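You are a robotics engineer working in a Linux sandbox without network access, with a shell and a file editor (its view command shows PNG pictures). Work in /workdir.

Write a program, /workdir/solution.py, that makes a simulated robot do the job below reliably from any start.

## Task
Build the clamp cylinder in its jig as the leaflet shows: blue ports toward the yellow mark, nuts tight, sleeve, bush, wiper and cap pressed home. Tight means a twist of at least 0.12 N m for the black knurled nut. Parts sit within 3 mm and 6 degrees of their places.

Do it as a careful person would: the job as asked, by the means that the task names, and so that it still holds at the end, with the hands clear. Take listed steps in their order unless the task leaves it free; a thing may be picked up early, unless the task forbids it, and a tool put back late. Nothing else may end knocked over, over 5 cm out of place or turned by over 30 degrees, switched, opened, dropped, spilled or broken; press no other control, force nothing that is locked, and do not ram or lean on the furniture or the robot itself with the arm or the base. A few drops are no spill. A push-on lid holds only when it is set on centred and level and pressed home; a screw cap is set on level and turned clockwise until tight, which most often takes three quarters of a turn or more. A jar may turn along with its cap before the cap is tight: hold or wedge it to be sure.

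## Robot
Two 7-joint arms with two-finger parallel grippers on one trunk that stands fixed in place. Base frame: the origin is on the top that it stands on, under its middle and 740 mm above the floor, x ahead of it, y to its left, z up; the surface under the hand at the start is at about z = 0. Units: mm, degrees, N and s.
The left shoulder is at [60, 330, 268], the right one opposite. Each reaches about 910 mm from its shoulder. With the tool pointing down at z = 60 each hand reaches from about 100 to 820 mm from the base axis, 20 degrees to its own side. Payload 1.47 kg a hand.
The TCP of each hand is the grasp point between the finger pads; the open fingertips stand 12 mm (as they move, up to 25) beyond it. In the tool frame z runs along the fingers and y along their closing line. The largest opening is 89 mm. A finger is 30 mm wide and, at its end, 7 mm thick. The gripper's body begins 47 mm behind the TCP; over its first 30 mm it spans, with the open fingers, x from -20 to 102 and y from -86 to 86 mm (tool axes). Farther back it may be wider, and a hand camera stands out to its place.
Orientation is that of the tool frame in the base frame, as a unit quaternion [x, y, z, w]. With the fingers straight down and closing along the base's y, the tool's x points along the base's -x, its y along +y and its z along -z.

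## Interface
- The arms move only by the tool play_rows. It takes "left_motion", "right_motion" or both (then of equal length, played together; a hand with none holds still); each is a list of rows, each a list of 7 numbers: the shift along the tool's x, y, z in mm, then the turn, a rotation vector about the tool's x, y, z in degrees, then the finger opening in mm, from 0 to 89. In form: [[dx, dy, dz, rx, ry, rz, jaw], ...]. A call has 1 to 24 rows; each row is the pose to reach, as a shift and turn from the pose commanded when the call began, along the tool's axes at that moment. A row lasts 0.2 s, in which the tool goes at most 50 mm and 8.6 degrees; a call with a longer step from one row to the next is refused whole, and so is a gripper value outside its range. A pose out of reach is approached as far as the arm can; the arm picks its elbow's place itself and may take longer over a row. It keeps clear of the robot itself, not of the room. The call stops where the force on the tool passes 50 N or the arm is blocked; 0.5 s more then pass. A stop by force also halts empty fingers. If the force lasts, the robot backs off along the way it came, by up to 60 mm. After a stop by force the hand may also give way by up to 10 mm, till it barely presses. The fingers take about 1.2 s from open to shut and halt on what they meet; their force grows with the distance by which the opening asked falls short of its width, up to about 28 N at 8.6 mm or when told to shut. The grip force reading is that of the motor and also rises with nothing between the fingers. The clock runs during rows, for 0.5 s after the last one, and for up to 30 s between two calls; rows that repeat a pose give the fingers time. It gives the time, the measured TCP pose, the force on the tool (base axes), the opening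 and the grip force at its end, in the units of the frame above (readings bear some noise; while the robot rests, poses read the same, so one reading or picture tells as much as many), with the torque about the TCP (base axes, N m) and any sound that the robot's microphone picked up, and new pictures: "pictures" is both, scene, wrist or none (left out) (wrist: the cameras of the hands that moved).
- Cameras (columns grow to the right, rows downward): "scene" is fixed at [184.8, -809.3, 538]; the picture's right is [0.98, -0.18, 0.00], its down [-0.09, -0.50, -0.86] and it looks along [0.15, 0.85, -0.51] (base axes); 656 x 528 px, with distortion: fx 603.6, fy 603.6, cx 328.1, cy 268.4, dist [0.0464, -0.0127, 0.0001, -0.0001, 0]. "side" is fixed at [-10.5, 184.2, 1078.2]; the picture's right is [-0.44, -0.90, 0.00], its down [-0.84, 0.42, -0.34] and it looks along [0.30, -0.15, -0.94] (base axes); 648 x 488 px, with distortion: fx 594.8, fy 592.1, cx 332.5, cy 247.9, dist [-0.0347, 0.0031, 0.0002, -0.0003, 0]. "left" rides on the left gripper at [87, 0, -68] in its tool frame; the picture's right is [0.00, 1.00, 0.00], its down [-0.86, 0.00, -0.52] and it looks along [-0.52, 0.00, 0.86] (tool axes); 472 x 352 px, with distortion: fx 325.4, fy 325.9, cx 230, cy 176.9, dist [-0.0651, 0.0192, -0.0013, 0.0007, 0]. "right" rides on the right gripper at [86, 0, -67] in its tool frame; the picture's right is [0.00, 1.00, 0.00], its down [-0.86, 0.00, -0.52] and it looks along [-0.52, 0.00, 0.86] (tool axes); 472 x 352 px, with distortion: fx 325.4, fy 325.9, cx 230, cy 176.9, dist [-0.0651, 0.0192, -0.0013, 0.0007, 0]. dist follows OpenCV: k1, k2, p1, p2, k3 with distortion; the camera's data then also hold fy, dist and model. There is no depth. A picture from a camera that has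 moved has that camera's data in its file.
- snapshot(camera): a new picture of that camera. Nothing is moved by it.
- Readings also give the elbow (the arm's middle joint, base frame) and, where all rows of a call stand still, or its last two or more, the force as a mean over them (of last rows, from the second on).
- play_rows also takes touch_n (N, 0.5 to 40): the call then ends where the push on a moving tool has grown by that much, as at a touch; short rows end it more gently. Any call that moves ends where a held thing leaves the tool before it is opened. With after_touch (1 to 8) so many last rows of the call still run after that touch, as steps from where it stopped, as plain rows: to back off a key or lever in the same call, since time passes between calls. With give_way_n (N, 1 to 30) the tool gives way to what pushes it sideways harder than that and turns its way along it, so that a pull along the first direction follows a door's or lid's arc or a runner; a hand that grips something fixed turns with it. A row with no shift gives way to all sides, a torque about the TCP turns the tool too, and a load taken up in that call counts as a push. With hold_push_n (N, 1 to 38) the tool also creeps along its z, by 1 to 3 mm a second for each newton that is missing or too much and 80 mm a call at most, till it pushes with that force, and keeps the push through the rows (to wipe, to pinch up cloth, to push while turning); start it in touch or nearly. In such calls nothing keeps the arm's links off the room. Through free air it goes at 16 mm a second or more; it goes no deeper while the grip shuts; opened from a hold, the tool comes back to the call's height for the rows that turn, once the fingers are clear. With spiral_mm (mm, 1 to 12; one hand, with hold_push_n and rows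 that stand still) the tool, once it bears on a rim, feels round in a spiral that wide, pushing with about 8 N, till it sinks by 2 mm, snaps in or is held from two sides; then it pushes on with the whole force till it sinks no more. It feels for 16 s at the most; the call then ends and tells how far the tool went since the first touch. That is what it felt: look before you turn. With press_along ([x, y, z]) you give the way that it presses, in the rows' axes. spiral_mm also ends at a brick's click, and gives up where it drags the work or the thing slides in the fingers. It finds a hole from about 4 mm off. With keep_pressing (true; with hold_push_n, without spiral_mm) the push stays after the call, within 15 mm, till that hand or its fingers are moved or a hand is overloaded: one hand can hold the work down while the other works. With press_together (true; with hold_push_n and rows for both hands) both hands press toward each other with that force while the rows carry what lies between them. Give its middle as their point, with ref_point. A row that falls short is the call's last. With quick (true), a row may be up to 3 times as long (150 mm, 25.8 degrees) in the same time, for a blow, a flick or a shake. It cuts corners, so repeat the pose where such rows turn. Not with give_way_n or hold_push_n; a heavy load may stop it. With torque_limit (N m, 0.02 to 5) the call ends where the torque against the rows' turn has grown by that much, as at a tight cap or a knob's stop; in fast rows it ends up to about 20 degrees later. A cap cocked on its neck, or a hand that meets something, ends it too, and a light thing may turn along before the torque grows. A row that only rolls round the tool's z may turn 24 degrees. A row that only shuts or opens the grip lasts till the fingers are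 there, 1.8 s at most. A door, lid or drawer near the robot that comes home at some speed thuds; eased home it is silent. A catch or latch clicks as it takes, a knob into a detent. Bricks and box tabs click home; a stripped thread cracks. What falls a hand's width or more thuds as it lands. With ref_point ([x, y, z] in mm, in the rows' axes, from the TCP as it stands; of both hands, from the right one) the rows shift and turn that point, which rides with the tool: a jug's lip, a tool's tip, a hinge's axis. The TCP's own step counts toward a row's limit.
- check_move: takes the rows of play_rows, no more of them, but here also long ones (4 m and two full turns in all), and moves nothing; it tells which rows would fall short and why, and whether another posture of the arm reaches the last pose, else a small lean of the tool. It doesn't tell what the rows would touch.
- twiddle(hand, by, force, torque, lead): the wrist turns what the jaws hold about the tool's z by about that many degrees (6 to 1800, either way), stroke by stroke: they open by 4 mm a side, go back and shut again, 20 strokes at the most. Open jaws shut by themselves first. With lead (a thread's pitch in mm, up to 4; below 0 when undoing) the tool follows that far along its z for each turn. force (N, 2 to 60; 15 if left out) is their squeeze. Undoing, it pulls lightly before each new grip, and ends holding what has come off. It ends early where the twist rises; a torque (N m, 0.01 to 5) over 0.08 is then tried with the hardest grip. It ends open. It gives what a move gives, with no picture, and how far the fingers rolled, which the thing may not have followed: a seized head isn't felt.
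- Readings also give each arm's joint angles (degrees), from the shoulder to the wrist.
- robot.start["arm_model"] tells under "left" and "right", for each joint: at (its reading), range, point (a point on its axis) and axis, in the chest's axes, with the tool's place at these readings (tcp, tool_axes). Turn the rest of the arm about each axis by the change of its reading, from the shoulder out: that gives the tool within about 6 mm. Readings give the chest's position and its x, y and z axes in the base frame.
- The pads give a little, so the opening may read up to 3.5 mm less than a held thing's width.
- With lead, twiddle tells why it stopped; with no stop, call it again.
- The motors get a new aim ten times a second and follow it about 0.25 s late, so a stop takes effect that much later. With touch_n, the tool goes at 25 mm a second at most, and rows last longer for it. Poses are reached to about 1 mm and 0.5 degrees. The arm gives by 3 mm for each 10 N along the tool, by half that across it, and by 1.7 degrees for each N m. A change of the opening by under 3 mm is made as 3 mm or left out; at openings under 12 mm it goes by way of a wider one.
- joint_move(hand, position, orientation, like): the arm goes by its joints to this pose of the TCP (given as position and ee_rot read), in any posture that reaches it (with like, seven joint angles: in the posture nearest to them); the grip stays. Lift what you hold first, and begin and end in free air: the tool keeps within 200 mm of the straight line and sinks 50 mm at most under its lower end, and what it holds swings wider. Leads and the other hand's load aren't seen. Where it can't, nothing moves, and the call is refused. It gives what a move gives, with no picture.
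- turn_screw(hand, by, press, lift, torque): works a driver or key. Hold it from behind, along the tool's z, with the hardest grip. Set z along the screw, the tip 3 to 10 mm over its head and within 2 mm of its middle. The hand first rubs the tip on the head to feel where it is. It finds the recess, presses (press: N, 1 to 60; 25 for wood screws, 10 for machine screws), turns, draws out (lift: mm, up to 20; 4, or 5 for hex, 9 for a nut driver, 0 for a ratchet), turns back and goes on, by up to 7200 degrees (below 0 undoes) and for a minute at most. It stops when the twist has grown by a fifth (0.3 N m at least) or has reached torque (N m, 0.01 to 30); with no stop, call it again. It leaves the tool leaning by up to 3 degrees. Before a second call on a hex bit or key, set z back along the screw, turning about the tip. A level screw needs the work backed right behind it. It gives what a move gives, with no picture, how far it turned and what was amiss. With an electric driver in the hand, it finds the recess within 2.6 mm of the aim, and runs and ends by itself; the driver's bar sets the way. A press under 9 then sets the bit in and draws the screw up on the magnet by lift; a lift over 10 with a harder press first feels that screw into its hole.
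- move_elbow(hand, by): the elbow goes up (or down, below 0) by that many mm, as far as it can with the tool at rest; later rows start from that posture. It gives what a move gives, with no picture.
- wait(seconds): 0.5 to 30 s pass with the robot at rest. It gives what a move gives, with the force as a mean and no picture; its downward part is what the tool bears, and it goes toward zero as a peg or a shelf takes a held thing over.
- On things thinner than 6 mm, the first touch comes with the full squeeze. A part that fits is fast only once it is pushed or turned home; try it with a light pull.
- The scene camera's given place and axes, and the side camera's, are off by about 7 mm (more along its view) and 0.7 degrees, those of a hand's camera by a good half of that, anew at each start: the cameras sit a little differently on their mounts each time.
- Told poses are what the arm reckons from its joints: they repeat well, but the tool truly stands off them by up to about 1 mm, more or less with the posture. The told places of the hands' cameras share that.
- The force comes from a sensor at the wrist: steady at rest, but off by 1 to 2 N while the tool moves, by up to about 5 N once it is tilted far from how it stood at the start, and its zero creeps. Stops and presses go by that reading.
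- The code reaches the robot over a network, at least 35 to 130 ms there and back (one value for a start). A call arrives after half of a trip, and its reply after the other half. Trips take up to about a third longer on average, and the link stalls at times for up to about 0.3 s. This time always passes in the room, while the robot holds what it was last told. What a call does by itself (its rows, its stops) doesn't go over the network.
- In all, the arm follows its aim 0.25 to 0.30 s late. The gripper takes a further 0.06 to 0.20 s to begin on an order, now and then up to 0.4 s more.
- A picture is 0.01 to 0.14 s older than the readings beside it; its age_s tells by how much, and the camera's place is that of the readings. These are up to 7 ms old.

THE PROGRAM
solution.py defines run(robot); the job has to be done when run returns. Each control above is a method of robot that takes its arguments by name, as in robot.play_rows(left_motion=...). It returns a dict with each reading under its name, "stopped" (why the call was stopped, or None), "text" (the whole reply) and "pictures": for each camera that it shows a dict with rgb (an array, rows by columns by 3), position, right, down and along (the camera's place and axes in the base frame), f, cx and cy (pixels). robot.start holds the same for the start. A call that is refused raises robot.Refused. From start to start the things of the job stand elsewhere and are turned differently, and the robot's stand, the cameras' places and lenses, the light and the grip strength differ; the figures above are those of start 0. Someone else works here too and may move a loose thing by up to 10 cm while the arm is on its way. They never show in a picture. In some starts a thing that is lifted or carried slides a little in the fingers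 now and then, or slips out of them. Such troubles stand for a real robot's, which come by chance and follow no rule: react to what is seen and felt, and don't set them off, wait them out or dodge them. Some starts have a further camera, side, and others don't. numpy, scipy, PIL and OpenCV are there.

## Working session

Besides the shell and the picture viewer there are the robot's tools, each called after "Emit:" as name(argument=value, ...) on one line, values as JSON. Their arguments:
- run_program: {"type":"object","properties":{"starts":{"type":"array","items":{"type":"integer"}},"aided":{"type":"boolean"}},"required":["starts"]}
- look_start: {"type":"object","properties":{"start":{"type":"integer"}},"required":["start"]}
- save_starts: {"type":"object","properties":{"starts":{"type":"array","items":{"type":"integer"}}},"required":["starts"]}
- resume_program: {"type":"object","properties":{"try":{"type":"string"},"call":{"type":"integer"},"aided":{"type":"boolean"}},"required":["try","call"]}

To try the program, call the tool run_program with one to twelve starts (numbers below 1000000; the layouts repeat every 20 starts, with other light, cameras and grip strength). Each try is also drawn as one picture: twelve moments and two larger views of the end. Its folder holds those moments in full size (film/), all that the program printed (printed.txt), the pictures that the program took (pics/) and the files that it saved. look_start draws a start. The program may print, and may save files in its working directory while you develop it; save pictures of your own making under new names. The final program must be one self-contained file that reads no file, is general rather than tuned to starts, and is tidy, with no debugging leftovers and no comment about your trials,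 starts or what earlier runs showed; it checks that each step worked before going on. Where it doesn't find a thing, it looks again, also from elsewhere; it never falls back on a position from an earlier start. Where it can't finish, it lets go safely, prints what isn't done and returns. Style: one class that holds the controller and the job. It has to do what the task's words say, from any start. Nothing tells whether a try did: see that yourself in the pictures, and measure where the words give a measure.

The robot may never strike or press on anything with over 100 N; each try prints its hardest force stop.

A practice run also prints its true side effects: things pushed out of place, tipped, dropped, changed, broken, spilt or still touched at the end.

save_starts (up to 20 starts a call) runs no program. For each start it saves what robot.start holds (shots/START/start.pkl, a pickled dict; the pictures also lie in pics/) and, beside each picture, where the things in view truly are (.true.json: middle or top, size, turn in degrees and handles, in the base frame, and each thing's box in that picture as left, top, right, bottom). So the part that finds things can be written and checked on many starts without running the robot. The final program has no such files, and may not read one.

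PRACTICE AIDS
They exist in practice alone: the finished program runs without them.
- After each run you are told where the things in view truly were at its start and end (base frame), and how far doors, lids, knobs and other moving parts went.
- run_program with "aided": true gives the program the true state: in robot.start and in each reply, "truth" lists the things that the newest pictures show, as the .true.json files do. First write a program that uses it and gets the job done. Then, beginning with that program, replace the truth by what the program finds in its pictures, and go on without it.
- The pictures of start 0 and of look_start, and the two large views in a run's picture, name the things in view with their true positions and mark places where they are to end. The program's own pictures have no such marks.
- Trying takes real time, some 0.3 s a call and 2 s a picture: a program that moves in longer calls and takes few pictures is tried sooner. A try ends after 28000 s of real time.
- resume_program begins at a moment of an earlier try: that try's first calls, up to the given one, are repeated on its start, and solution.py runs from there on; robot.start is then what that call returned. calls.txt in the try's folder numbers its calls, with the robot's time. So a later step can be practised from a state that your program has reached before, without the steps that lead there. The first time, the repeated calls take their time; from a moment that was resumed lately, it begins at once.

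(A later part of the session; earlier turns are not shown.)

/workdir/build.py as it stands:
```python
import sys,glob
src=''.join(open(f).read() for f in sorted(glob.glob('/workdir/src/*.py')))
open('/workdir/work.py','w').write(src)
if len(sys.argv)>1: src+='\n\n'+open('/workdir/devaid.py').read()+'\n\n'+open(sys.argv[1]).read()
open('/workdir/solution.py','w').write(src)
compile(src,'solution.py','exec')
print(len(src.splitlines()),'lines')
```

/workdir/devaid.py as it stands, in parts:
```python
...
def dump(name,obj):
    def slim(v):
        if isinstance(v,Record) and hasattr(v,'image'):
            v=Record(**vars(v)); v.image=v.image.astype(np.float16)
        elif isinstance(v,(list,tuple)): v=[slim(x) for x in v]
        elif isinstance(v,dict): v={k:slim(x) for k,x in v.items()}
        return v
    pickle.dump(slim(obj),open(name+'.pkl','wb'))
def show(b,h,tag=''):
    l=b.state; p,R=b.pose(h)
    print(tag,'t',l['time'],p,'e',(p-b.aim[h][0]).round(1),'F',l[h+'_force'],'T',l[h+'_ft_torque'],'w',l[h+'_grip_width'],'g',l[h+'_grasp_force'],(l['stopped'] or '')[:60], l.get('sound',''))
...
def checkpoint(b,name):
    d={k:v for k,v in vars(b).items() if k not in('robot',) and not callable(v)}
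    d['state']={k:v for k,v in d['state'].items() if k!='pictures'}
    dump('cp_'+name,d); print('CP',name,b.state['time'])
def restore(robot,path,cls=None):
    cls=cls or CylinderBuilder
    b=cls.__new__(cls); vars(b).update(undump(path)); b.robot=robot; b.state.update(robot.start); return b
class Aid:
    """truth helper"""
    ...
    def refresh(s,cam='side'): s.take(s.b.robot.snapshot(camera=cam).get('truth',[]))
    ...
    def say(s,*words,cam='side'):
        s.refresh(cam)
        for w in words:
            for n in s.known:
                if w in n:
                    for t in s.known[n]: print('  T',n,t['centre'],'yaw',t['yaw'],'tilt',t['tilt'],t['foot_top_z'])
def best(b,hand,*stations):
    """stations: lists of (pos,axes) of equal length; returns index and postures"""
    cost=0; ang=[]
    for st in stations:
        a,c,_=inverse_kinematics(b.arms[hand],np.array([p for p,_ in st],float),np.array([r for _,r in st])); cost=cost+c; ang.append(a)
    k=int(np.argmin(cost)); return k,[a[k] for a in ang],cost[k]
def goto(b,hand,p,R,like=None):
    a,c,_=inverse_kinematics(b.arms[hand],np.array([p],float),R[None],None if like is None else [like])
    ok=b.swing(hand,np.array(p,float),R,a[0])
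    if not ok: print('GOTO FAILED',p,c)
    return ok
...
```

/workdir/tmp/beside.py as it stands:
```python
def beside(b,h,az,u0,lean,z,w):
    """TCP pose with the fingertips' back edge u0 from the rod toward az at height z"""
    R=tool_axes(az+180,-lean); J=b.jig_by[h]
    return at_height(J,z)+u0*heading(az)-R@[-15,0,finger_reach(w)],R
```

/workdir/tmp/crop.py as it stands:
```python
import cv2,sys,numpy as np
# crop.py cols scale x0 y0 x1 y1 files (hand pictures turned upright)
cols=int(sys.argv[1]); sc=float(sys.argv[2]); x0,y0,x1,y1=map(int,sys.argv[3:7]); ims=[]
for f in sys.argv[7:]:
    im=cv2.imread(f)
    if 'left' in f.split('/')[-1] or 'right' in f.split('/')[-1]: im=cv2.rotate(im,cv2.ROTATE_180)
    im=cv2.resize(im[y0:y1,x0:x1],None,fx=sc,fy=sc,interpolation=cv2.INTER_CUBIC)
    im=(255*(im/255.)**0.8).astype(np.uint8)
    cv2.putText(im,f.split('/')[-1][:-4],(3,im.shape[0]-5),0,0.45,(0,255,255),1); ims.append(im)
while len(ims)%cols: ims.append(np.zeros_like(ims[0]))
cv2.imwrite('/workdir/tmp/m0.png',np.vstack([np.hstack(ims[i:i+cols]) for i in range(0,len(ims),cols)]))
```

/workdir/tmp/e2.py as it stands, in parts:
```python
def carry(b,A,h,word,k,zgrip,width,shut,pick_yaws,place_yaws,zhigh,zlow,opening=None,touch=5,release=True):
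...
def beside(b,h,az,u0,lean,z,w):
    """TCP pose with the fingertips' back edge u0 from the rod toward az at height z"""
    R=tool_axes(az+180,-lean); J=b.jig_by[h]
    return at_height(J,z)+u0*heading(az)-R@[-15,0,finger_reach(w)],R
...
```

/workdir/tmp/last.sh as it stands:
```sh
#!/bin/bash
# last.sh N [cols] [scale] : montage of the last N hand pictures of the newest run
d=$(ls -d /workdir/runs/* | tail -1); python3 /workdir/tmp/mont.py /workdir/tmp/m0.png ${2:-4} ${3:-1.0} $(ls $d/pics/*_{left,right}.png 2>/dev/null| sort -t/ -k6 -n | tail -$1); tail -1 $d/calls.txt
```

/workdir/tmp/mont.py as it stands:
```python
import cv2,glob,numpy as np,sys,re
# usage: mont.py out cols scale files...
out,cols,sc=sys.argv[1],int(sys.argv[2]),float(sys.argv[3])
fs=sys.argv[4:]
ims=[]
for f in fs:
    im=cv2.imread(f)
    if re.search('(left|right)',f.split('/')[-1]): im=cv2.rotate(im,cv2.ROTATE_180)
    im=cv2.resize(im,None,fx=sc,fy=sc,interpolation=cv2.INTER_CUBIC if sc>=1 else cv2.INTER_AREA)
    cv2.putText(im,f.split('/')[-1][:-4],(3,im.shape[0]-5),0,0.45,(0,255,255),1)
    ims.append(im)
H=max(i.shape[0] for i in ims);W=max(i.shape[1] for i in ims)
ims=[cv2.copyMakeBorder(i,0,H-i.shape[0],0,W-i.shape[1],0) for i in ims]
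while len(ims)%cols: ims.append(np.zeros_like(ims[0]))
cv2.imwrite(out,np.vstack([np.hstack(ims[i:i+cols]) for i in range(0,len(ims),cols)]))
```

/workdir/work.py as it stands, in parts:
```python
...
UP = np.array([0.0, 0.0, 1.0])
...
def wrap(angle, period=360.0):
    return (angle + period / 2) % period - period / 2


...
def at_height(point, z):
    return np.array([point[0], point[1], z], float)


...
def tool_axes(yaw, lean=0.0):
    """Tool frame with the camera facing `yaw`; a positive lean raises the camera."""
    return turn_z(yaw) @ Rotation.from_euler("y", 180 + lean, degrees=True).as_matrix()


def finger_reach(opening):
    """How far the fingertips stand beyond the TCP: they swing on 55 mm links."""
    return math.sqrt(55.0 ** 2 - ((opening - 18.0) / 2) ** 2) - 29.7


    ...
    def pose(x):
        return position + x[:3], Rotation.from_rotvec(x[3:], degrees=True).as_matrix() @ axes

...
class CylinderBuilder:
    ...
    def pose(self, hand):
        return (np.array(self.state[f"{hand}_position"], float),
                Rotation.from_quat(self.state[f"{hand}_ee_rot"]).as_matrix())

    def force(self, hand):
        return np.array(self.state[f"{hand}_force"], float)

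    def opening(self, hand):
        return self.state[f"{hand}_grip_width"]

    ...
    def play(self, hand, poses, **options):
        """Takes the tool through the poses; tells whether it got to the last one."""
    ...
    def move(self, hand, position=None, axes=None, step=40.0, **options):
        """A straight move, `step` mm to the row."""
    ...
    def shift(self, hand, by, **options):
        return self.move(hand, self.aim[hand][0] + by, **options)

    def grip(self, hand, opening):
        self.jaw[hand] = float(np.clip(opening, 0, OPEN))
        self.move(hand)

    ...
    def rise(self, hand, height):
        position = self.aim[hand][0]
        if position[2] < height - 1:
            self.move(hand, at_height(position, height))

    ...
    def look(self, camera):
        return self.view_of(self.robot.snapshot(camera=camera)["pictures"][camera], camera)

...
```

Emit:
resume_program(try="017_start10", call=151, aided=true)

```text
start 10: the program ran to its end; ended at 216 s after 82 calls; force stops 0; side effects: none; picture: runs/018_start10/film.png
truly, at the start (base frame, mm): end cover middle [452.0, 128.0, 59.0], turned 139.0 degrees; piston rod middle [331.0, 156.0, 64.0], turned -71.0 degrees; black gasket middle [462.0, 361.0, 28.0], turned -88.0 degrees; black gasket middle [465.0, 277.0, 28.0], turned -88.0 degrees; blue piston seal middle [372.0, 358.0, 29.0], turned -88.0 degrees; white guide ring middle [375.0, 274.0, 29.0], turned -88.0 degrees; dark piston plate middle [552.0, 364.0, 29.0], turned -88.0 degrees; cylinder barrel middle [275.0, 46.0, 28.0], turned -5.0 degrees; rod cover middle [542.0, -100.0, 14.0], turned 158.0 degrees; brass cushion sleeve middle [536.0, 8.0, 7.0], turned -136.0 degrees; bronze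 rod bush middle [301.0, -88.0, 12.0], turned -131.0 degrees; green wiper ring middle [491.0, -300.0, 30.0], turned -96.0 degrees; red thread cap middle [227.0, -317.0, 9.0], turned -56.0 degrees; black knurled nut middle [228.0, -24.0, 8.0], turned -36.0 degrees; black knurled nut middle [447.0, -150.0, 8.0], turned 141.0 degrees; black knurled nut middle [405.0, -247.0, 26.0], turned 114.0 degrees
truly, at the end (base frame, mm): end cover middle [400.0, 0.0, 69.0], turned -90.0 degrees; piston rod middle [401.0, 0.0, 91.0], turned -42.0 degrees; black gasket middle [462.0, 361.0, 28.0], turned -88.0 degrees; black gasket middle [400.0, -1.0, 32.0], turned -89.0 degrees; blue piston seal middle [401.0, 0.0, 47.0], turned -89.0 degrees; white guide ring middle [401.0, 0.0, 53.0], turned -89.0 degrees; dark piston plate middle [400.0, 0.0, 59.0], turned -89.0 degrees; cylinder barrel middle [275.0, 46.0, 28.0], turned -5.0 degrees; rod cover middle [542.0, -100.0, 14.0], turned 158.0 degrees; brass cushion sleeve middle [401.0, 0.0, 70.0], turned 14.0 degrees; bronze rod bush middle [301.0, -88.0, 12.0], turned -131.0 degrees; green wiper ring middle [491.0, -300.0, 30.0], turned -96.0 degrees; red thread cap middle [227.0, -317.0, 9.0], turned -56.0 degrees; black knurled nut middle [228.0, -24.0, 8.0], turned -36.0 degrees; black knurled nut middle [447.0, -150.0, 8.0], turned 141.0 degrees; black knurled nut middle [405.0, -247.0, 26.0], turned 114.0 degrees
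03, -0.01] w 37.9 g 20.3  
   T [552.0, 364.0, 186.0] 0 [183.0, 189.0]
   T [400.0, -1.0, 166.0] 0 [163.0, 169.0]
low t 170.7 [400.    0.2 109.7] e [-0.1  0.5 -0.3] F [-0.2, 0.2, -0.7] T [-0.03, -0.04, 0.01] w 37.9 g 20.5  
   T [400.0, 0.0, 91.0] 0 [88.0, 94.0]
None
   T [400.0, 0.0, 59.0] 0 [56.0, 62.0]
CP plate 173.1
sleeve shut t 182.4 [536.1   8.2  27.3] e [0.1 0.2 0.3] F [-0.1, 0.4, -0.3] T [-0.05, -0.02, -0.01] w 19.2 g 28.8  
   T [535.0, 8.0, 184.0] 0 [177.0, 191.0]
   T [400.0, 0.0, 165.0] 0 [158.0, 172.0]
low t 193.3 [400.2  -0.1 110.1] e [0.1 0.2 0.1] F [0.6, 0.1, -0.3] T [-0.01, -0.03, -0.01] w 19.2 g 27.6  
   T [400.0, 0.0, 90.0] 0 [83.0, 97.0]
None
   T [400.0, -1.0, 71.0] 0 [64.0, 78.0]
CP sleeve 195.5
 t 203.6 [386.3  13.5 116.4] e [-0.3  0.3 -0.1] F [-0.3, 0.0, -0.3] T [-0.03, -0.06, 0.0] w 13.7 g 0.1  
  T brass cushion sleeve [400.0, 0.0, 71.0] yaw 16.0 tilt 0 [64.0, 78.0]
 t 205.9 [386.6  12.8 108.9] e [-0.  -0.4  0.4] F [-0.2, -0.4, -0.4] T [0.04, -0.04, 0.0] w 13.7 g 0.1  
  T brass cushion sleeve [400.0, -1.0, 71.0] yaw 16.0 tilt 0 [64.0, 78.0]
 t 207.1 [386.5  13.  105.5] e [-0.1 -0.2 -0. ] F [0.2, 0.1, -0.3] T [-0.04, 0.02, -0.02] w 13.7 g 0.2  
  T brass cushion sleeve [400.0, -1.0, 71.0] yaw 15.0 tilt 0 [64.0, 78.0]
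 t 208.3 [386.6  12.9 102.3] e [-0.  -0.3 -0.2] F [0.0, 0.2, -0.5] T [-0.05, -0.02, -0.01] w 13.7 g 0.1  
  T brass cushion sleeve [400.0, -1.0, 71.0] yaw 15.0 tilt 0 [64.0, 78.0]
 t 209.5 [386.2  13.3  99.5] e [-0.4  0.1 -0. ] F [-0.1, -0.3, -0.5] T [0.02, -0.04, 0.01] w 13.7 g 0.2  
  T brass cushion sleeve [400.0, -1.0, 71.0] yaw 15.0 tilt 0 [64.0, 78.0]
 t 210.7 [387.1  13.   98.8] e [ 0.5 -0.2  2.3] F [-1.8, 1.5, 5.2] T [0.0, -0.03, 0.0] w 14.4 g 1.1  
  T brass cushion sleeve [400.0, -1.0, 71.0] yaw 14.0 tilt 1 [63.0, 78.0]
 t 211.9 [387.9  12.5  98.1] e [ 1.3 -0.7  4.6] F [-5.5, 5.0, 15.1] T [-0.04, -0.1, 0.01] w 15.1 g 2.6  
  T brass cushion sleeve [401.0, -1.0, 71.0] yaw 14.0 tilt 0 [63.0, 78.0]
 t 213.8 [388.7  12.3  97.8] e [ 2.1 -0.9  7.3] F [-8.9, 8.4, 25.2] T [-0.13, -0.14, -0.03] w 15.6 g 16.2  
  T brass cushion sleeve [401.0, -2.0, 71.0] yaw 15.0 tilt 1 [63.0, 78.0]
 t 215.0 [388.5  12.4  97.1] e [ 1.9 -0.8  9.6] F [-12.1, 11.9, 31.3] T [-0.09, -0.1, -0.03] w 15.6 g 16.1  
  T brass cushion sleeve [401.0, -1.0, 70.0] yaw 15.0 tilt 1 [62.0, 77.0]
  T brass cushion sleeve [401.0, 0.0, 70.0] yaw 14.0 tilt 0 [63.0, 77.0]
  T piston rod [401.0, 0.0, 91.0] yaw -42.0 tilt 0 [27.0, 154.0]
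CP pressed 216.2
```

```bash
cd /workdir && head -8 runs/018_start10/printed.txt; grep -n " 195\.\| 173\." runs/018_start10/calls.txt; tmp/last.sh 8
```

```text
white shut t 142.8 [374.6 274.   47.6] e [-0.4  0.  -0.4] F [0.2, 0.2, -0.3] T [-0.02, 0.0, 0.0] w 38.9 g 21.6  
   T [375.0, 274.0, 186.0] 0 [183.0, 190.0]
   T [400.0, 0.0, 167.0] 1 [164.0, 170.0]
low t 152.4 [400.3  -0.3 109.6] e [ 0.2  0.  -0.4] F [0.0, 0.2, -0.2] T [-0.03, 0.0, 0.0] w 38.9 g 21.9  
   T [400.0, 0.0, 91.0] 0 [88.0, 94.0]
None
   T [400.0, 0.0, 53.0] 0 [50.0, 56.0]
dark shut t 162.1 [551.6 363.8  48. ] e [-0.4 -0.2  0. ] F [0.2, 0.0, -0.1] T [0.0, 0.03, -0.01] w 37.9 g 20.3  
187:187 173.1 s play_rows
188:188 173.1 s snapshot
189:189 173.2 s snapshot
205:205 195.5 s play_rows
206:206 195.6 s snapshot
207:207 195.6 s snapshot
233 216.3 s snapshot
```

View /workdir/tmp/m0.png

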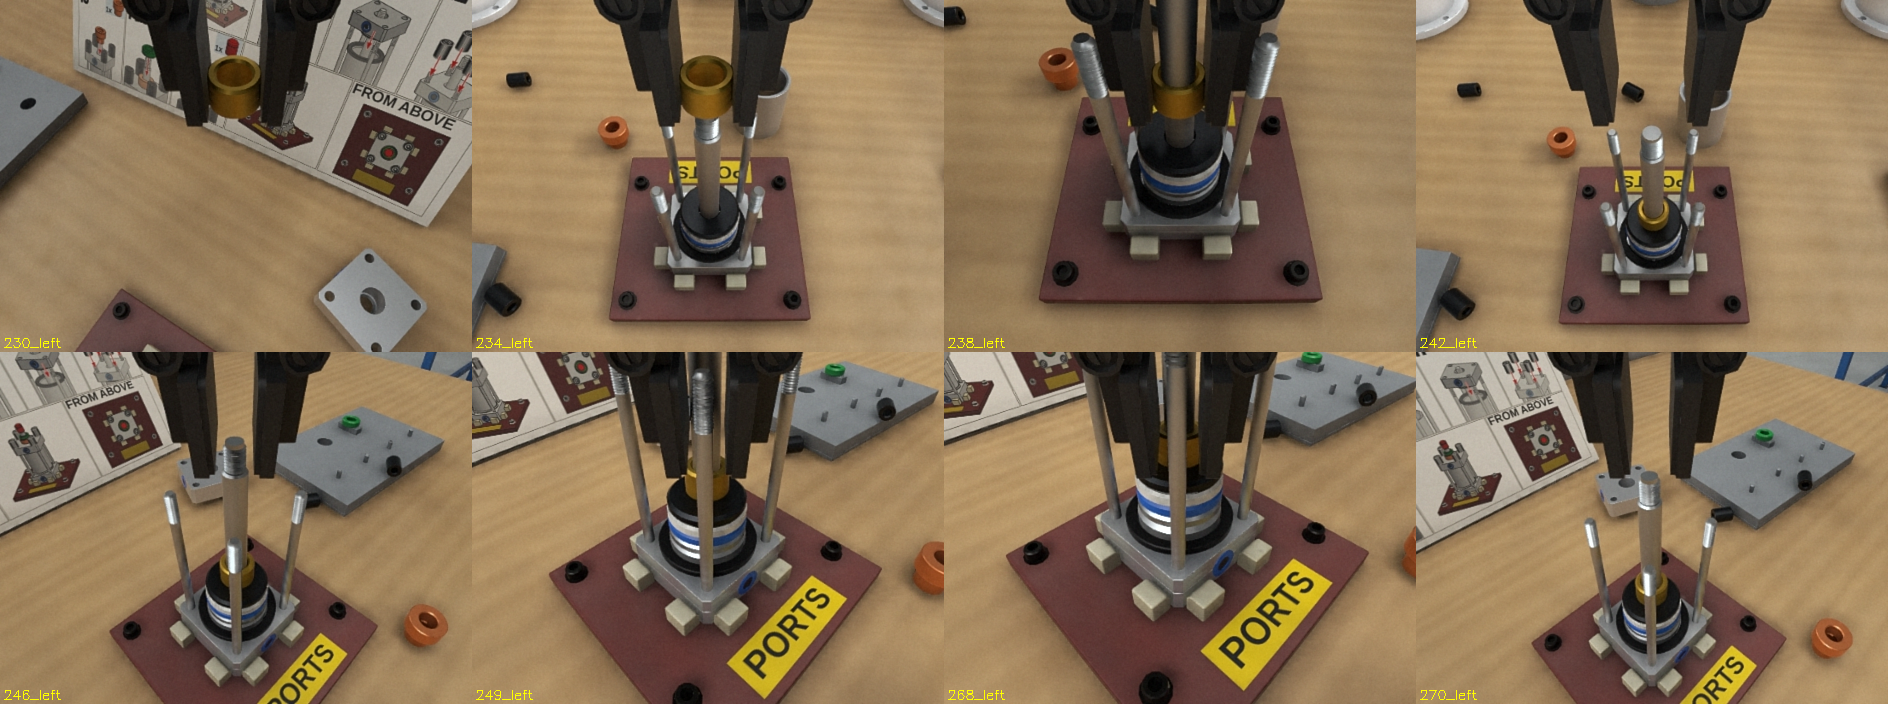

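```bash
cd /workdir && cat tmp/beside.py - > tmp/e2.py <<'E'
def run(robot):
    b=restore(robot,'/workdir/runs/018_start10/cp_sleeve.pkl',Dev); A=Aid(b)
    h='left'
    b.jaw[h]=24
    p,R=beside(b,h,135,-7,17,70,20)
    goto(b,h,at_height(p,200),R); b.move(h,p+[0,0,90]); b.move(h,p,step=5,touch_n=3); show(b,h); b.look(h)
    def st(tag=''):
        show(b,h,tag); A.refresh(); print('    ',A('sleeve')['centre'],A('sleeve')['foot_top_z'],A('piston rod')['foot_top_z'])
    b.grip(h,0); st('shut'); b.shift(h,[0,0,4],step=1); st('pull'); b.shift(h,[0,0,-4],step=1); st('back')
    for k in range(6):
        b.shift(h,[0,0,-2],step=1); tx=b.state['text']; st()
        if k==5 or 'lick' in tx: print(tx[:300].split('time')[0], [l for l in tx.split('\n') if 'lick' in l or 'sound' in l])
        if b.force(h)[2]>35: break
    print([k for k in b.state if not k.startswith(('left','right'))])
    b.look(h); b.move(h,p,step=1); st('back'); b.shift(h,[0,0,4],step=1); st('pull'); b.shift(h,[0,0,-4],step=1); b.grip(h,24); st()
    b.rise(h,200); b.look(h); checkpoint(b,'pressed')
    dump('views',b.log)
E
python3 build.py tmp/e2.py
```

```text
718 lines
```

Emit:
resume_program(try="018_start10", call=207, aided=true)

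```text
start 10: the program ran to its end; ended at 224 s after 32 calls; force stops 0; side effects: none; picture: runs/019_start10/film.png
truly, at the start (base frame, mm): end cover middle [452.0, 128.0, 59.0], turned 139.0 degrees; piston rod middle [331.0, 156.0, 64.0], turned -71.0 degrees; black gasket middle [462.0, 361.0, 28.0], turned -88.0 degrees; black gasket middle [465.0, 277.0, 28.0], turned -88.0 degrees; blue piston seal middle [372.0, 358.0, 29.0], turned -88.0 degrees; white guide ring middle [375.0, 274.0, 29.0], turned -88.0 degrees; dark piston plate middle [552.0, 364.0, 29.0], turned -88.0 degrees; cylinder barrel middle [275.0, 46.0, 28.0], turned -5.0 degrees; rod cover middle [542.0, -100.0, 14.0], turned 158.0 degrees; brass cushion sleeve middle [536.0, 8.0, 7.0], turned -136.0 degrees; bronze rod bush middle [301.0, -88.0, 12.0], turned -131.0 degrees; green wiper ring middle [491.0, -300.0, 30.0], turned -96.0 degrees; red thread cap middle [227.0, -317.0, 9.0], turned -56.0 degrees; black knurled nut middle [228.0, -24.0, 8.0], turned -36.0 degrees; black knurled nut middle [447.0, -150.0, 8.0], turned 141.0 degrees; black knurled nut middle [405.0, -247.0, 26.0], turned 114.0 degrees
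truly, at the end (base frame, mm): end cover middle [400.0, 0.0, 69.0], turned -90.0 degrees; piston rod middle [400.0, -1.0, 91.0], turned -41.0 degrees; black gasket middle [462.0, 361.0, 28.0], turned -88.0 degrees; black gasket middle [401.0, -1.0, 32.0], turned -89.0 degrees; blue piston seal middle [401.0, 0.0, 47.0], turned -89.0 degrees; white guide ring middle [400.0, 0.0, 53.0], turned -89.0 degrees; dark piston plate middle [400.0, 0.0, 59.0], turned -86.0 degrees; cylinder barrel middle [275.0, 46.0, 28.0], turned -5.0 degrees; rod cover middle [542.0, -100.0, 14.0], turned 158.0 degrees; brass cushion sleeve middle [401.0, -1.0, 71.0], turned 16.0 degrees; bronze rod bush middle [301.0, -88.0, 12.0], turned -131.0 degrees; green wiper ring middle [491.0, -300.0, 30.0], turned -96.0 degrees; red thread cap middle [227.0, -317.0, 9.0], turned -56.0 degrees; black knurled nut middle [228.0, -24.0, 8.0], turned -36.0 degrees; black knurled nut middle [447.0, -150.0, 8.0], turned 141.0 degrees; black knurled nut middle [405.0, -247.0, 26.0], turned 114.0 degrees
 t 203.9 [383.5  12.7  86.2] e [0. 0. 0.] F [-0.2, 0.4, 0.7] T [-0.02, 0.0, -0.01] w 25.7 g 0.1 stopped in row 18 (left hand): the force on the tool changed 
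shut t 205.2 [384.8  14.2  86.8] e [1.3 1.5 0.6] F [1.6, 2.8, 1.4] T [0.05, -0.07, 0.05] w 19.7 g 28.1  
     [399.0, -1.0, 71.0] [64.0, 78.0] [27.0, 154.0]
pull t 206.6 [383.5  13.4  88.7] e [ 0.   0.7 -1.5] F [1.1, 0.6, -3.1] T [0.11, -0.01, 0.02] w 19.7 g 27.6  
     [398.0, -2.0, 73.0] [66.0, 80.0] [28.0, 157.0]
back t 208.0 [384.7  13.7  86.8] e [1.2 1.  0.6] F [1.4, 4.7, 3.5] T [0.09, -0.11, 0.08] w 19.7 g 27.8  
     [399.0, -2.0, 71.0] [64.0, 78.0] [27.0, 155.0]
 t 209.0 [384.9  13.8  86.4] e [1.4 1.1 2.2] F [0.1, 7.0, 7.4] T [0.07, -0.12, 0.09] w 19.7 g 28.3  
     [399.0, -2.0, 71.0] [64.0, 78.0] [27.0, 154.0]
 t 210.0 [385.1  13.9  86.3] e [1.6 1.2 4.1] F [-1.4, 8.3, 10.7] T [0.07, -0.12, 0.09] w 19.7 g 27.3  
     [400.0, -2.0, 71.0] [64.0, 78.0] [27.0, 154.0]
 t 211.0 [385.5  14.   86.3] e [2.  1.3 6.1] F [-4.1, 10.7, 16.3] T [0.06, -0.14, 0.1] w 19.7 g 28.1  
     [400.0, -2.0, 71.0] [64.0, 78.0] [27.0, 154.0]
 t 212.0 [385.7  14.2  86.1] e [2.2 1.5 7.9] F [-5.2, 11.0, 20.5] T [0.04, -0.17, 0.1] w 19.7 g 27.7  
     [400.0, -1.0, 71.0] [64.0, 78.0] [27.0, 154.0]
 t 213.1 [385.8  14.3  86. ] e [2.3 1.6 9.8] F [-7.8, 13.4, 26.3] T [0.02, -0.21, 0.1] w 19.7 g 27.7  
     [400.0, -1.0, 70.0] [63.0, 78.0] [27.0, 154.0]
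 t 214.1 [386.   14.2  85.9] e [ 2.5  1.5 11.7] F [-11.2, 17.4, 33.1] T [0.04, -0.24, 0.09] w 19.7 g 27.9  
     [400.0, -1.0, 70.0] [63.0, 78.0] [27.0, 154.0]
 []
['stopped', 'text', 'time', 'chest position', 'chest axes', 'truth', 'arm_model', 'stopped in row 11 (left hand)', 'taken', 'stopped in row 7 (left hand)', 'pictures', 'stopped in row 18 (left hand)']
back t 218.1 [388.2  12.   89. ] e [-1.5  1.9 -0.8] F [-2.8, 5.8, 3.3] T [0.17, 0.03, 0.05] w 19.7 g 27.8  
     [402.0, -3.0, 73.0] [65.0, 81.0] [27.0, 157.0]
pull t 219.5 [389.1  10.3  93.6] e [-0.6  0.2 -0.2] F [-1.5, 2.1, -1.7] T [0.01, 0.01, 0.0] w 19.7 g 28.3  
     [404.0, -5.0, 78.0] [70.0, 86.0] [26.0, 158.0]
 t 222.3 [389.4  10.6  90.9] e [-0.3  0.5  1.1] F [0.0, 0.3, -0.7] T [-0.07, -0.02, -0.01] w 24.0 g 0.1  
     [401.0, -1.0, 71.0] [64.0, 78.0] [27.0, 154.0]
CP pressed 223.9
```

```bash
cd /workdir && head -12 runs/019_start10/printed.txt
```

```text
 t 203.9 [383.5  12.7  86.2] e [0. 0. 0.] F [-0.2, 0.4, 0.7] T [-0.02, 0.0, -0.01] w 25.7 g 0.1 stopped in row 18 (left hand): the force on the tool changed 
shut t 205.2 [384.8  14.2  86.8] e [1.3 1.5 0.6] F [1.6, 2.8, 1.4] T [0.05, -0.07, 0.05] w 19.7 g 28.1  
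     [399.0, -1.0, 71.0] [64.0, 78.0] [27.0, 154.0]
pull t 206.6 [383.5  13.4  88.7] e [ 0.   0.7 -1.5] F [1.1, 0.6, -3.1] T [0.11, -0.01, 0.02] w 19.7 g 27.6  
     [398.0, -2.0, 73.0] [66.0, 80.0] [28.0, 157.0]
back t 208.0 [384.7  13.7  86.8] e [1.2 1.  0.6] F [1.4, 4.7, 3.5] T [0.09, -0.11, 0.08] w 19.7 g 27.8  
     [399.0, -2.0, 71.0] [64.0, 78.0] [27.0, 155.0]
 t 209.0 [384.9  13.8  86.4] e [1.4 1.1 2.2] F [0.1, 7.0, 7.4] T [0.07, -0.12, 0.09] w 19.7 g 28.3  
     [399.0, -2.0, 71.0] [64.0, 78.0] [27.0, 154.0]
 t 210.0 [385.1  13.9  86.3] e [1.6 1.2 4.1] F [-1.4, 8.3, 10.7] T [0.07, -0.12, 0.09] w 19.7 g 27.3  
     [400.0, -2.0, 71.0] [64.0, 78.0] [27.0, 154.0]
 t 211.0 [385.5  14.   86.3] e [2.  1.3 6.1] F [-4.1, 10.7, 16.3] T [0.06, -0.14, 0.1] w 19.7 g 28.1  
```

```bash
cd /workdir && cat tmp/beside.py - > tmp/e2.py <<'E'
def run(robot):
    b=restore(robot,'/workdir/runs/018_start10/cp_pressed.pkl',Dev); A=Aid(b)
    h='left'
    b.jaw[h]=28
    b.jig_by[h]=np.array([400.6,0,0])
    p,R=beside(b,h,135,-6,14,73,20)
    b.move(h,at_height(p,200),R); b.move(h,p+[0,0,90]); b.move(h,p,step=5,touch_n=3); show(b,h); b.look(h)
    def st(tag=''):
        A.refresh(); print(tag,b.pose(h)[0],b.force(h),b.opening(h),A('sleeve')['centre'],A('sleeve')['foot_top_z'],A('piston rod')['foot_top_z'])
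    b.grip(h,0); st('shut'); b.shift(h,[0,0,5],step=1); st('pull'); b.shift(h,[0,0,-5],step=1); st('back')
    for f in (8,16,24,32):
        r=b.play(h,[b.aim[h]]*6,hold_push_n=f,press_along=list(R.T@-UP),give_way_n=1); tx=b.state['text']; b.aim[h]=(b.pose(h)[0],R); st(f)
    print(tx)
    b.look(h); b.shift(h,[0,0,5],step=1); st('pull'); b.shift(h,[0,0,-5],step=1); b.grip(h,28); st()
    b.rise(h,200); b.look(h); checkpoint(b,'pressed')
    dump('views',b.log)
E
python3 build.py tmp/e2.py
```

```text
717 lines
```

Emit:
resume_program(try="018_start10", call=233, aided=true)

```text
start 10: the program ran to its end; ended at 240 s after 26 calls; force stops 0; side effects: none; picture: runs/020_start10/film.png
truly, at the start (base frame, mm): end cover middle [452.0, 128.0, 59.0], turned 139.0 degrees; piston rod middle [331.0, 156.0, 64.0], turned -71.0 degrees; black gasket middle [462.0, 361.0, 28.0], turned -88.0 degrees; black gasket middle [465.0, 277.0, 28.0], turned -88.0 degrees; blue piston seal middle [372.0, 358.0, 29.0], turned -88.0 degrees; white guide ring middle [375.0, 274.0, 29.0], turned -88.0 degrees; dark piston plate middle [552.0, 364.0, 29.0], turned -88.0 degrees; cylinder barrel middle [275.0, 46.0, 28.0], turned -5.0 degrees; rod cover middle [542.0, -100.0, 14.0], turned 158.0 degrees; brass cushion sleeve middle [536.0, 8.0, 7.0], turned -136.0 degrees; bronze rod bush middle [301.0, -88.0, 12.0], turned -131.0 degrees; green wiper ring middle [491.0, -300.0, 30.0], turned -96.0 degrees; red thread cap middle [227.0, -317.0, 9.0], turned -56.0 degrees; black knurled nut middle [228.0, -24.0, 8.0], turned -36.0 degrees; black knurled nut middle [447.0, -150.0, 8.0], turned 141.0 degrees; black knurled nut middle [405.0, -247.0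, 26.0], turned 114.0 degrees
truly, at the end (base frame, mm): end cover middle [400.0, 0.0, 69.0], turned -90.0 degrees; piston rod middle [401.0, 0.0, 91.0], turned -42.0 degrees; black gasket middle [462.0, 361.0, 28.0], turned -88.0 degrees; black gasket middle [400.0, -1.0, 32.0], turned -89.0 degrees; blue piston seal middle [401.0, 0.0, 47.0], turned -90.0 degrees; white guide ring middle [401.0, 0.0, 53.0], turned -90.0 degrees; dark piston plate middle [401.0, 0.0, 59.0], turned -89.0 degrees; cylinder barrel middle [275.0, 46.0, 28.0], turned -5.0 degrees; rod cover middle [542.0, -100.0, 14.0], turned 158.0 degrees; brass cushion sleeve middle [401.0, 0.0, 70.0], turned 14.0 degrees; bronze rod bush middle [301.0, -88.0, 12.0], turned -131.0 degrees; green wiper ring middle [491.0, -300.0, 30.0], turned -96.0 degrees; red thread cap middle [227.0, -317.0, 9.0], turned -56.0 degrees; black knurled nut middle [228.0, -24.0, 8.0], turned -36.0 degrees; black knurled nut middle [447.0, -150.0, 8.0], turned 141.0 degrees; black knurled nut middle [405.0, -247.0, 26.0], turned 114.0 degrees
 t 222.0 [390.9  10.1  93.8] e [ 0.7 -0.3 -0.1] F [0.0, 0.2, -0.3] T [-0.03, -0.01, -0.01] w 28.1 g 0.1  
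shut [390.9  10.1  93.9] [ 0.3  0.3 -0.3] 19.9 [401.0, 0.0, 70.0] [63.0, 77.0] [27.0, 154.0]
pull [390.7   9.8  98.7] [ 0.3  0.6 -2.5] 19.9 [400.0, -1.0, 74.0] [67.0, 81.0] [32.0, 159.0]
back [391.2  10.5  93.9] [-0.1  0.  -2.3] 19.9 [401.0, 0.0, 70.0] [63.0, 77.0] [27.0, 154.0]
8 [391.1  10.4  93.5] [-2.5  2.8 11.9] 19.9 [401.0, 0.0, 70.0] [62.0, 77.0] [27.0, 154.0]
16 [390.5  10.6  92.6] [-0.1  1.1 14.1] 19.9 [401.0, 0.0, 69.0] [62.0, 77.0] [27.0, 154.0]
24 [391.   10.4  87.3] [ 0.3  0.5 20.8] 19.9 [401.0, 0.0, 69.0] [62.0, 77.0] [27.0, 154.0]
32 [390.8  10.6  86.8] [-4.3  4.1 37.6] 19.9 [401.0, 0.0, 69.0] [62.0, 76.0] [27.0, 154.0]
time: 233.9
left_position: [390.8, 10.6, 86.8]
left_ee_rot: [0.377, 0.913, -0.06, 0.145]
left_force: [-4.3, 4.1, 37.6]
left_mean force: [-2.96, 3.05, 32.84]
left_ft_torque: [-0.08, -0.12, 0.03]
left_grip_width: 19.9
left_grasp_force: 27.4
left_joint angles: [-63.0, -14.0, 111.7, 143.5, 41.2, 16.8, 148.4]
left_elbow: [63.0, 228.2, 548.0]
right_position: [266.7, -575.1, 330.5]
right_ee_rot: [0.82, 0.573, 0.0, -0.001]
right_force: [-0.3, 0.1, 0.4]
right_mean force: [-0.29, 0.23, 0.25]
right_ft_torque: [-0.03, -0.05, 0.0]
right_grip_width: 88.8
right_grasp_force: 0.0
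right_joint angles: [-41.3, -31.0, -6.4, 128.5, -3.3, 82.5, -116.3]
right_elbow: [-24.1, -263.9, 546.1]
left joints allow a turn about the tool's z of: [350.0, -40.0]
chest position: [-0.1, -0.1, 267.9]
chest axes: [[1.0, 0.0, 0.0005], [0.0, 1.0, 0.0], [-0.0005, 0.0, 1.0]]
pull [390.7  10.6  86.9] [ 4.4 -2.2 18.4] 19.9 [401.0, 0.0, 70.0] [62.0, 77.0] [27.0, 154.0]
 [390.6  10.8  86.9] [ 0.3 -0.3 -0.4] 28.1 [401.0, 0.0, 70.0] [63.0, 77.0] [27.0, 154.0]
CP pressed 240.3
```

```bash
cd /workdir && head -12 runs/020_start10/printed.txt | cut -c1-400
```

```text
 t 222.0 [390.9  10.1  93.8] e [ 0.7 -0.3 -0.1] F [0.0, 0.2, -0.3] T [-0.03, -0.01, -0.01] w 28.1 g 0.1  
shut [390.9  10.1  93.9] [ 0.3  0.3 -0.3] 19.9 [401.0, 0.0, 70.0] [63.0, 77.0] [27.0, 154.0]
pull [390.7   9.8  98.7] [ 0.3  0.6 -2.5] 19.9 [400.0, -1.0, 74.0] [67.0, 81.0] [32.0, 159.0]
back [391.2  10.5  93.9] [-0.1  0.  -2.3] 19.9 [401.0, 0.0, 70.0] [63.0, 77.0] [27.0, 154.0]
8 [391.1  10.4  93.5] [-2.5  2.8 11.9] 19.9 [401.0, 0.0, 70.0] [62.0, 77.0] [27.0, 154.0]
16 [390.5  10.6  92.6] [-0.1  1.1 14.1] 19.9 [401.0, 0.0, 69.0] [62.0, 77.0] [27.0, 154.0]
24 [391.   10.4  87.3] [ 0.3  0.5 20.8] 19.9 [401.0, 0.0, 69.0] [62.0, 77.0] [27.0, 154.0]
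32 [390.8  10.6  86.8] [-4.3  4.1 37.6] 19.9 [401.0, 0.0, 69.0] [62.0, 76.0] [27.0, 154.0]
time: 233.9
left_position: [390.8, 10.6, 86.8]
left_ee_rot: [0.377, 0.913, -0.06, 0.145]
left_force: [-4.3, 4.1, 37.6]
```

```bash
cd /workdir && cat >> devaid.py <<'E'
def extra(b):
    return [l for l in b.state['text'].split('\n') if not l.startswith(('left_','right_','time:','chest','left joints','right joints','truth'))]
E
cat tmp/beside.py - > tmp/e2.py <<'E'
def run(robot):
    b=restore(robot,'/workdir/runs/018_start10/cp_sleeve.pkl',Dev); A=Aid(b)
    h='left'
    b.jaw[h]=13.5
    b.jig_by[h]=J=np.array([400.2,-0.3,0])
    R=tool_axes(135+180,-35); p=at_height(J,78)-R@[14,0,finger_reach(13.5)-1]
    goto(b,h,at_height(p,200),R); b.move(h,p+[0,0,90]); b.look(h); b.move(h,p+[0,0,5],step=5,touch_n=3); show(b,h); b.look(h)
    def st(tag=''):
        x=extra(b); A.refresh(); print(tag,b.pose(h)[0],b.force(h),b.opening(h),A('sleeve')['centre'],A('sleeve')['foot_top_z'],x)
    b.move(h,p-[0,0,5],step=1,touch_n=3); st('touch')
    for f in (6,10,14,18,22,26,30,34):
        r=b.play(h,[b.aim[h]]*6,hold_push_n=f,press_along=list(R.T@-UP),give_way_n=1); b.aim[h]=(b.pose(h)[0],R); st(f); b.look(h)
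    b.shift(h,[0,0,10],step=2); st('up'); b.look(h)
    b.rise(h,200); b.look(h); checkpoint(b,'pressed')
    dump('views',b.log)
E
python3 build.py tmp/e2.py
```

```text
718 lines
```

Emit:
resume_program(try="018_start10", call=207, aided=true)

```text
start 10: the program ran to its end; ended at 225 s after 36 calls; force stops 0; side effects: none; picture: runs/021_start10/film.png
truly, at the start (base frame, mm): end cover middle [452.0, 128.0, 59.0], turned 139.0 degrees; piston rod middle [331.0, 156.0, 64.0], turned -71.0 degrees; black gasket middle [462.0, 361.0, 28.0], turned -88.0 degrees; black gasket middle [465.0, 277.0, 28.0], turned -88.0 degrees; blue piston seal middle [372.0, 358.0, 29.0], turned -88.0 degrees; white guide ring middle [375.0, 274.0, 29.0], turned -88.0 degrees; dark piston plate middle [552.0, 364.0, 29.0], turned -88.0 degrees; cylinder barrel middle [275.0, 46.0, 28.0], turned -5.0 degrees; rod cover middle [542.0, -100.0, 14.0], turned 158.0 degrees; brass cushion sleeve middle [536.0, 8.0, 7.0], turned -136.0 degrees; bronze rod bush middle [301.0, -88.0, 12.0], turned -131.0 degrees; green wiper ring middle [491.0, -300.0, 30.0], turned -96.0 degrees; red thread cap middle [227.0, -317.0, 9.0], turned -56.0 degrees; black knurled nut middle [228.0, -24.0, 8.0], turned -36.0 degrees; black knurled nut middle [447.0, -150.0, 8.0], turned 141.0 degrees; black knurled nut middle [405.0, -247.0, 26.0], turned 114.0 degrees
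truly, at the end (base frame, mm): end cover middle [400.0, 0.0, 69.0], turned -90.0 degrees; piston rod middle [400.0, 0.0, 91.0], turned -39.0 degrees; black gasket middle [462.0, 361.0, 28.0], turned -88.0 degrees; black gasket middle [400.0, 0.0, 32.0], turned -89.0 degrees; blue piston seal middle [400.0, 0.0, 47.0], turned -88.0 degrees; white guide ring middle [400.0, 1.0, 53.0], turned -89.0 degrees; dark piston plate middle [400.0, 0.0, 59.0], turned -89.0 degrees; cylinder barrel middle [275.0, 46.0, 28.0], turned -5.0 degrees; rod cover middle [542.0, -100.0, 14.0], turned 158.0 degrees; brass cushion sleeve middle [400.0, 0.0, 70.0], turned 16.0 degrees; bronze rod bush middle [301.0, -88.0, 12.0], turned -131.0 degrees; green wiper ring middle [491.0, -300.0, 30.0], turned -96.0 degrees; red thread cap middle [227.0, -317.0, 9.0], turned -56.0 degrees; black knurled nut middle [228.0, -24.0, 8.0], turned -36.0 degrees; black knurled nut middle [447.0, -150.0, 8.0], turned 141.0 degrees; black knurled nut middle [405.0, -247.0, 26.0], turned 114.0 degrees
 t 204.1 [398.7   0.9 111. ] e [ 0.2 -0.5  0.1] F [-0.3, 0.3, -0.5] T [-0.08, -0.06, -0.01] w 13.7 g 0.1  
touch [398.7   0.9 107.2] [-0.3  0.   0.4] 13.7 [400.0, 0.0, 71.0] [64.0, 78.0] ["stopped in row 7 (left hand): the force on the tool changed by as much as was asked; the commanded pose now lies on the row's line, as far along as the tool got"]
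6 [398.7   1.  106.8] [-0.1 -0.1  5.8] 13.7 [400.0, 0.0, 71.0] [64.0, 78.0] []
10 [398.8   0.7 106.4] [-0.8  0.7 10.1] 13.7 [400.0, -1.0, 71.0] [63.0, 78.0] []
14 [398.8   0.8 106.2] [-1.   0.8 15.3] 13.7 [400.0, -1.0, 70.0] [63.0, 78.0] []
18 [398.6   0.7 106.1] [ 0.7  0.2 16. ] 13.7 [400.0, -1.0, 70.0] [63.0, 78.0] []
22 [398.2   1.3 105.2] [ 0.2  0.9 21.1] 13.9 [400.0, -1.0, 69.0] [62.0, 76.0] ['heard: snap']
26 [398.2   1.4 105.1] [-0.7  0.7 26.5] 13.9 [400.0, -1.0, 69.0] [62.0, 76.0] []
30 [398.2   1.5 105. ] [-0.7  0.9 29.6] 14.4 [400.0, -1.0, 69.0] [62.0, 76.0] []
34 [398.1   1.6 104.9] [-0.3  1.1 34.6] 14.4 [400.0, -1.0, 69.0] [62.0, 76.0] []
up [397.7   1.6 105.2] [ 2.8 -3.7 14.1] 13.7 [400.0, 0.0, 70.0] [62.0, 77.0] []
CP pressed 224.7
```

```bash
cd /workdir && python3 tmp/crop.py 6 2 160 20 315 200 $(ls runs/021_start10/pics/*_left.png | tail -12); tail -1 runs/021*/calls.txt
```

```text
243 224.8 s snapshot
```

View /workdir/tmp/m0.png

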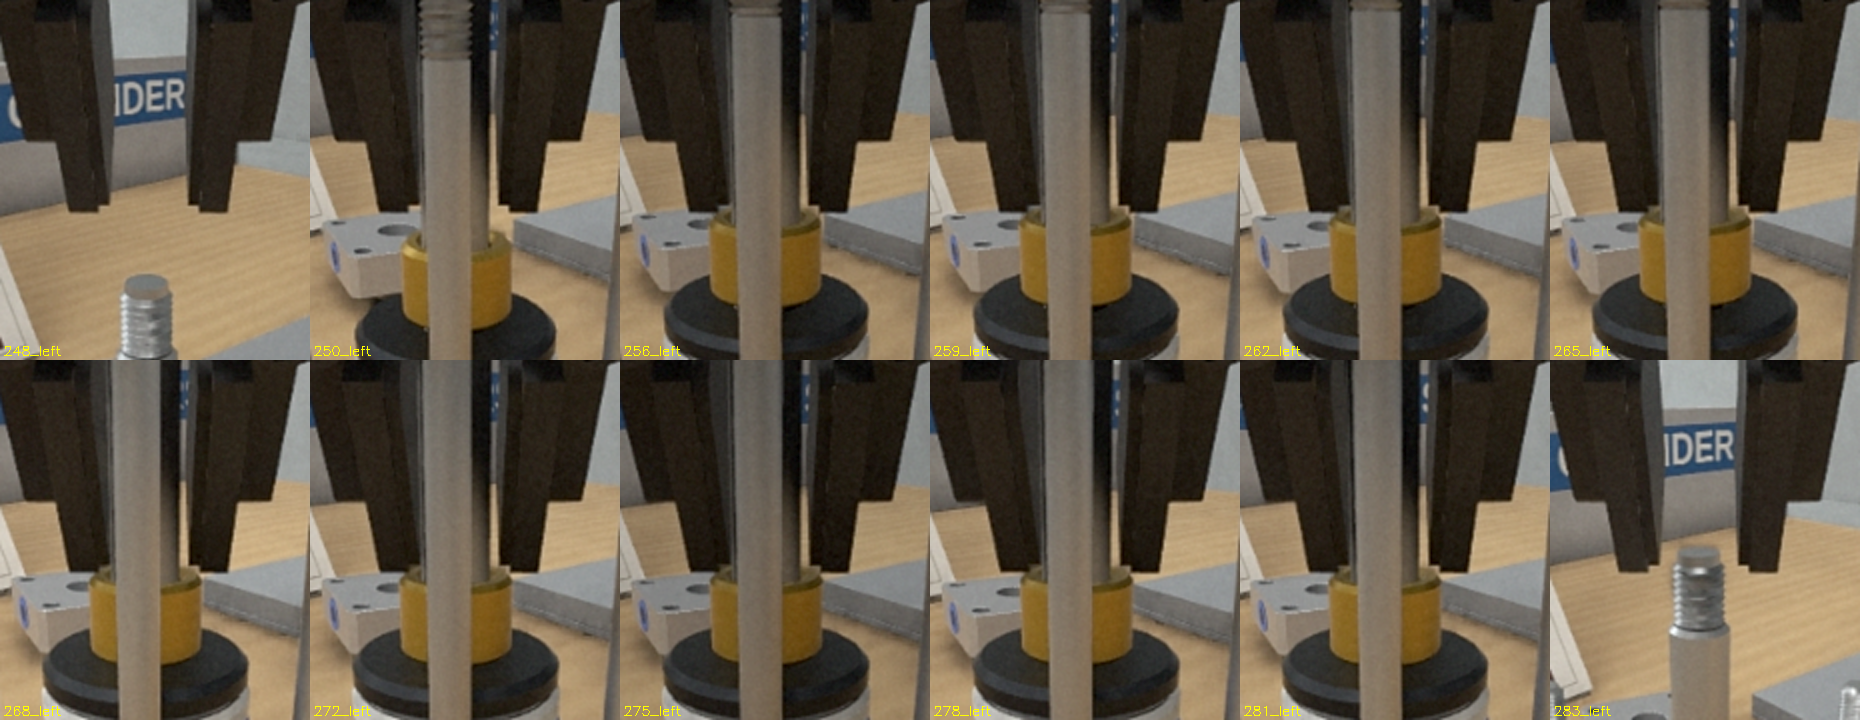

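```bash
cd /workdir
cat tmp/carry.py - > tmp/e2.py <<'E'
def run(robot):
    b=restore(robot,'/workdir/runs/021_start10/cp_pressed.pkl',Dev); A=Aid(b); A.refresh(); A.refresh('scene')
    h='left'; b.aim[h]=(b.pose(h)[0],b.aim[h][1]); b.rise(h,230)
    b.jig_by[h]=np.array([400.2,-0.2,0])
    carry(b,A,'left','barrel',0,69,47,0,anyway,sq,235,110)
    checkpoint(b,'barrel')
    g=int(np.argmax([t['centre'][1] for t in A.known['black gasket']]))
    carry(b,A,'left','gasket',g,46,52,36,across,sq,185,116)
    checkpoint(b,'gasket2')
    t=A('rod cover'); turn=wrap(-90-t['yaw'])
    ys=[t['yaw']+90*k for k in range(4)]; h='right'
    k,_,c=best(b,h,[(at_height(t['centre'],34),tool_axes(y)) for y in ys],[(at_height(b.jig.middle,120),tool_axes(y+turn)) for y in ys]); print(ys[k],c)
    k=int(np.argmin([abs(wrap(y)) for y in ys]))
    carry(b,A,h,'rod cover',0,34,58,0,lambda t:[ys[k]],[ys[k]+turn],200,115,touch=8)
    checkpoint(b,'rodcover'); A.say('gasket','barrel','piston rod')
    dump('views',b.log)
E
python3 build.py tmp/e2.py
```

```text
733 lines
```

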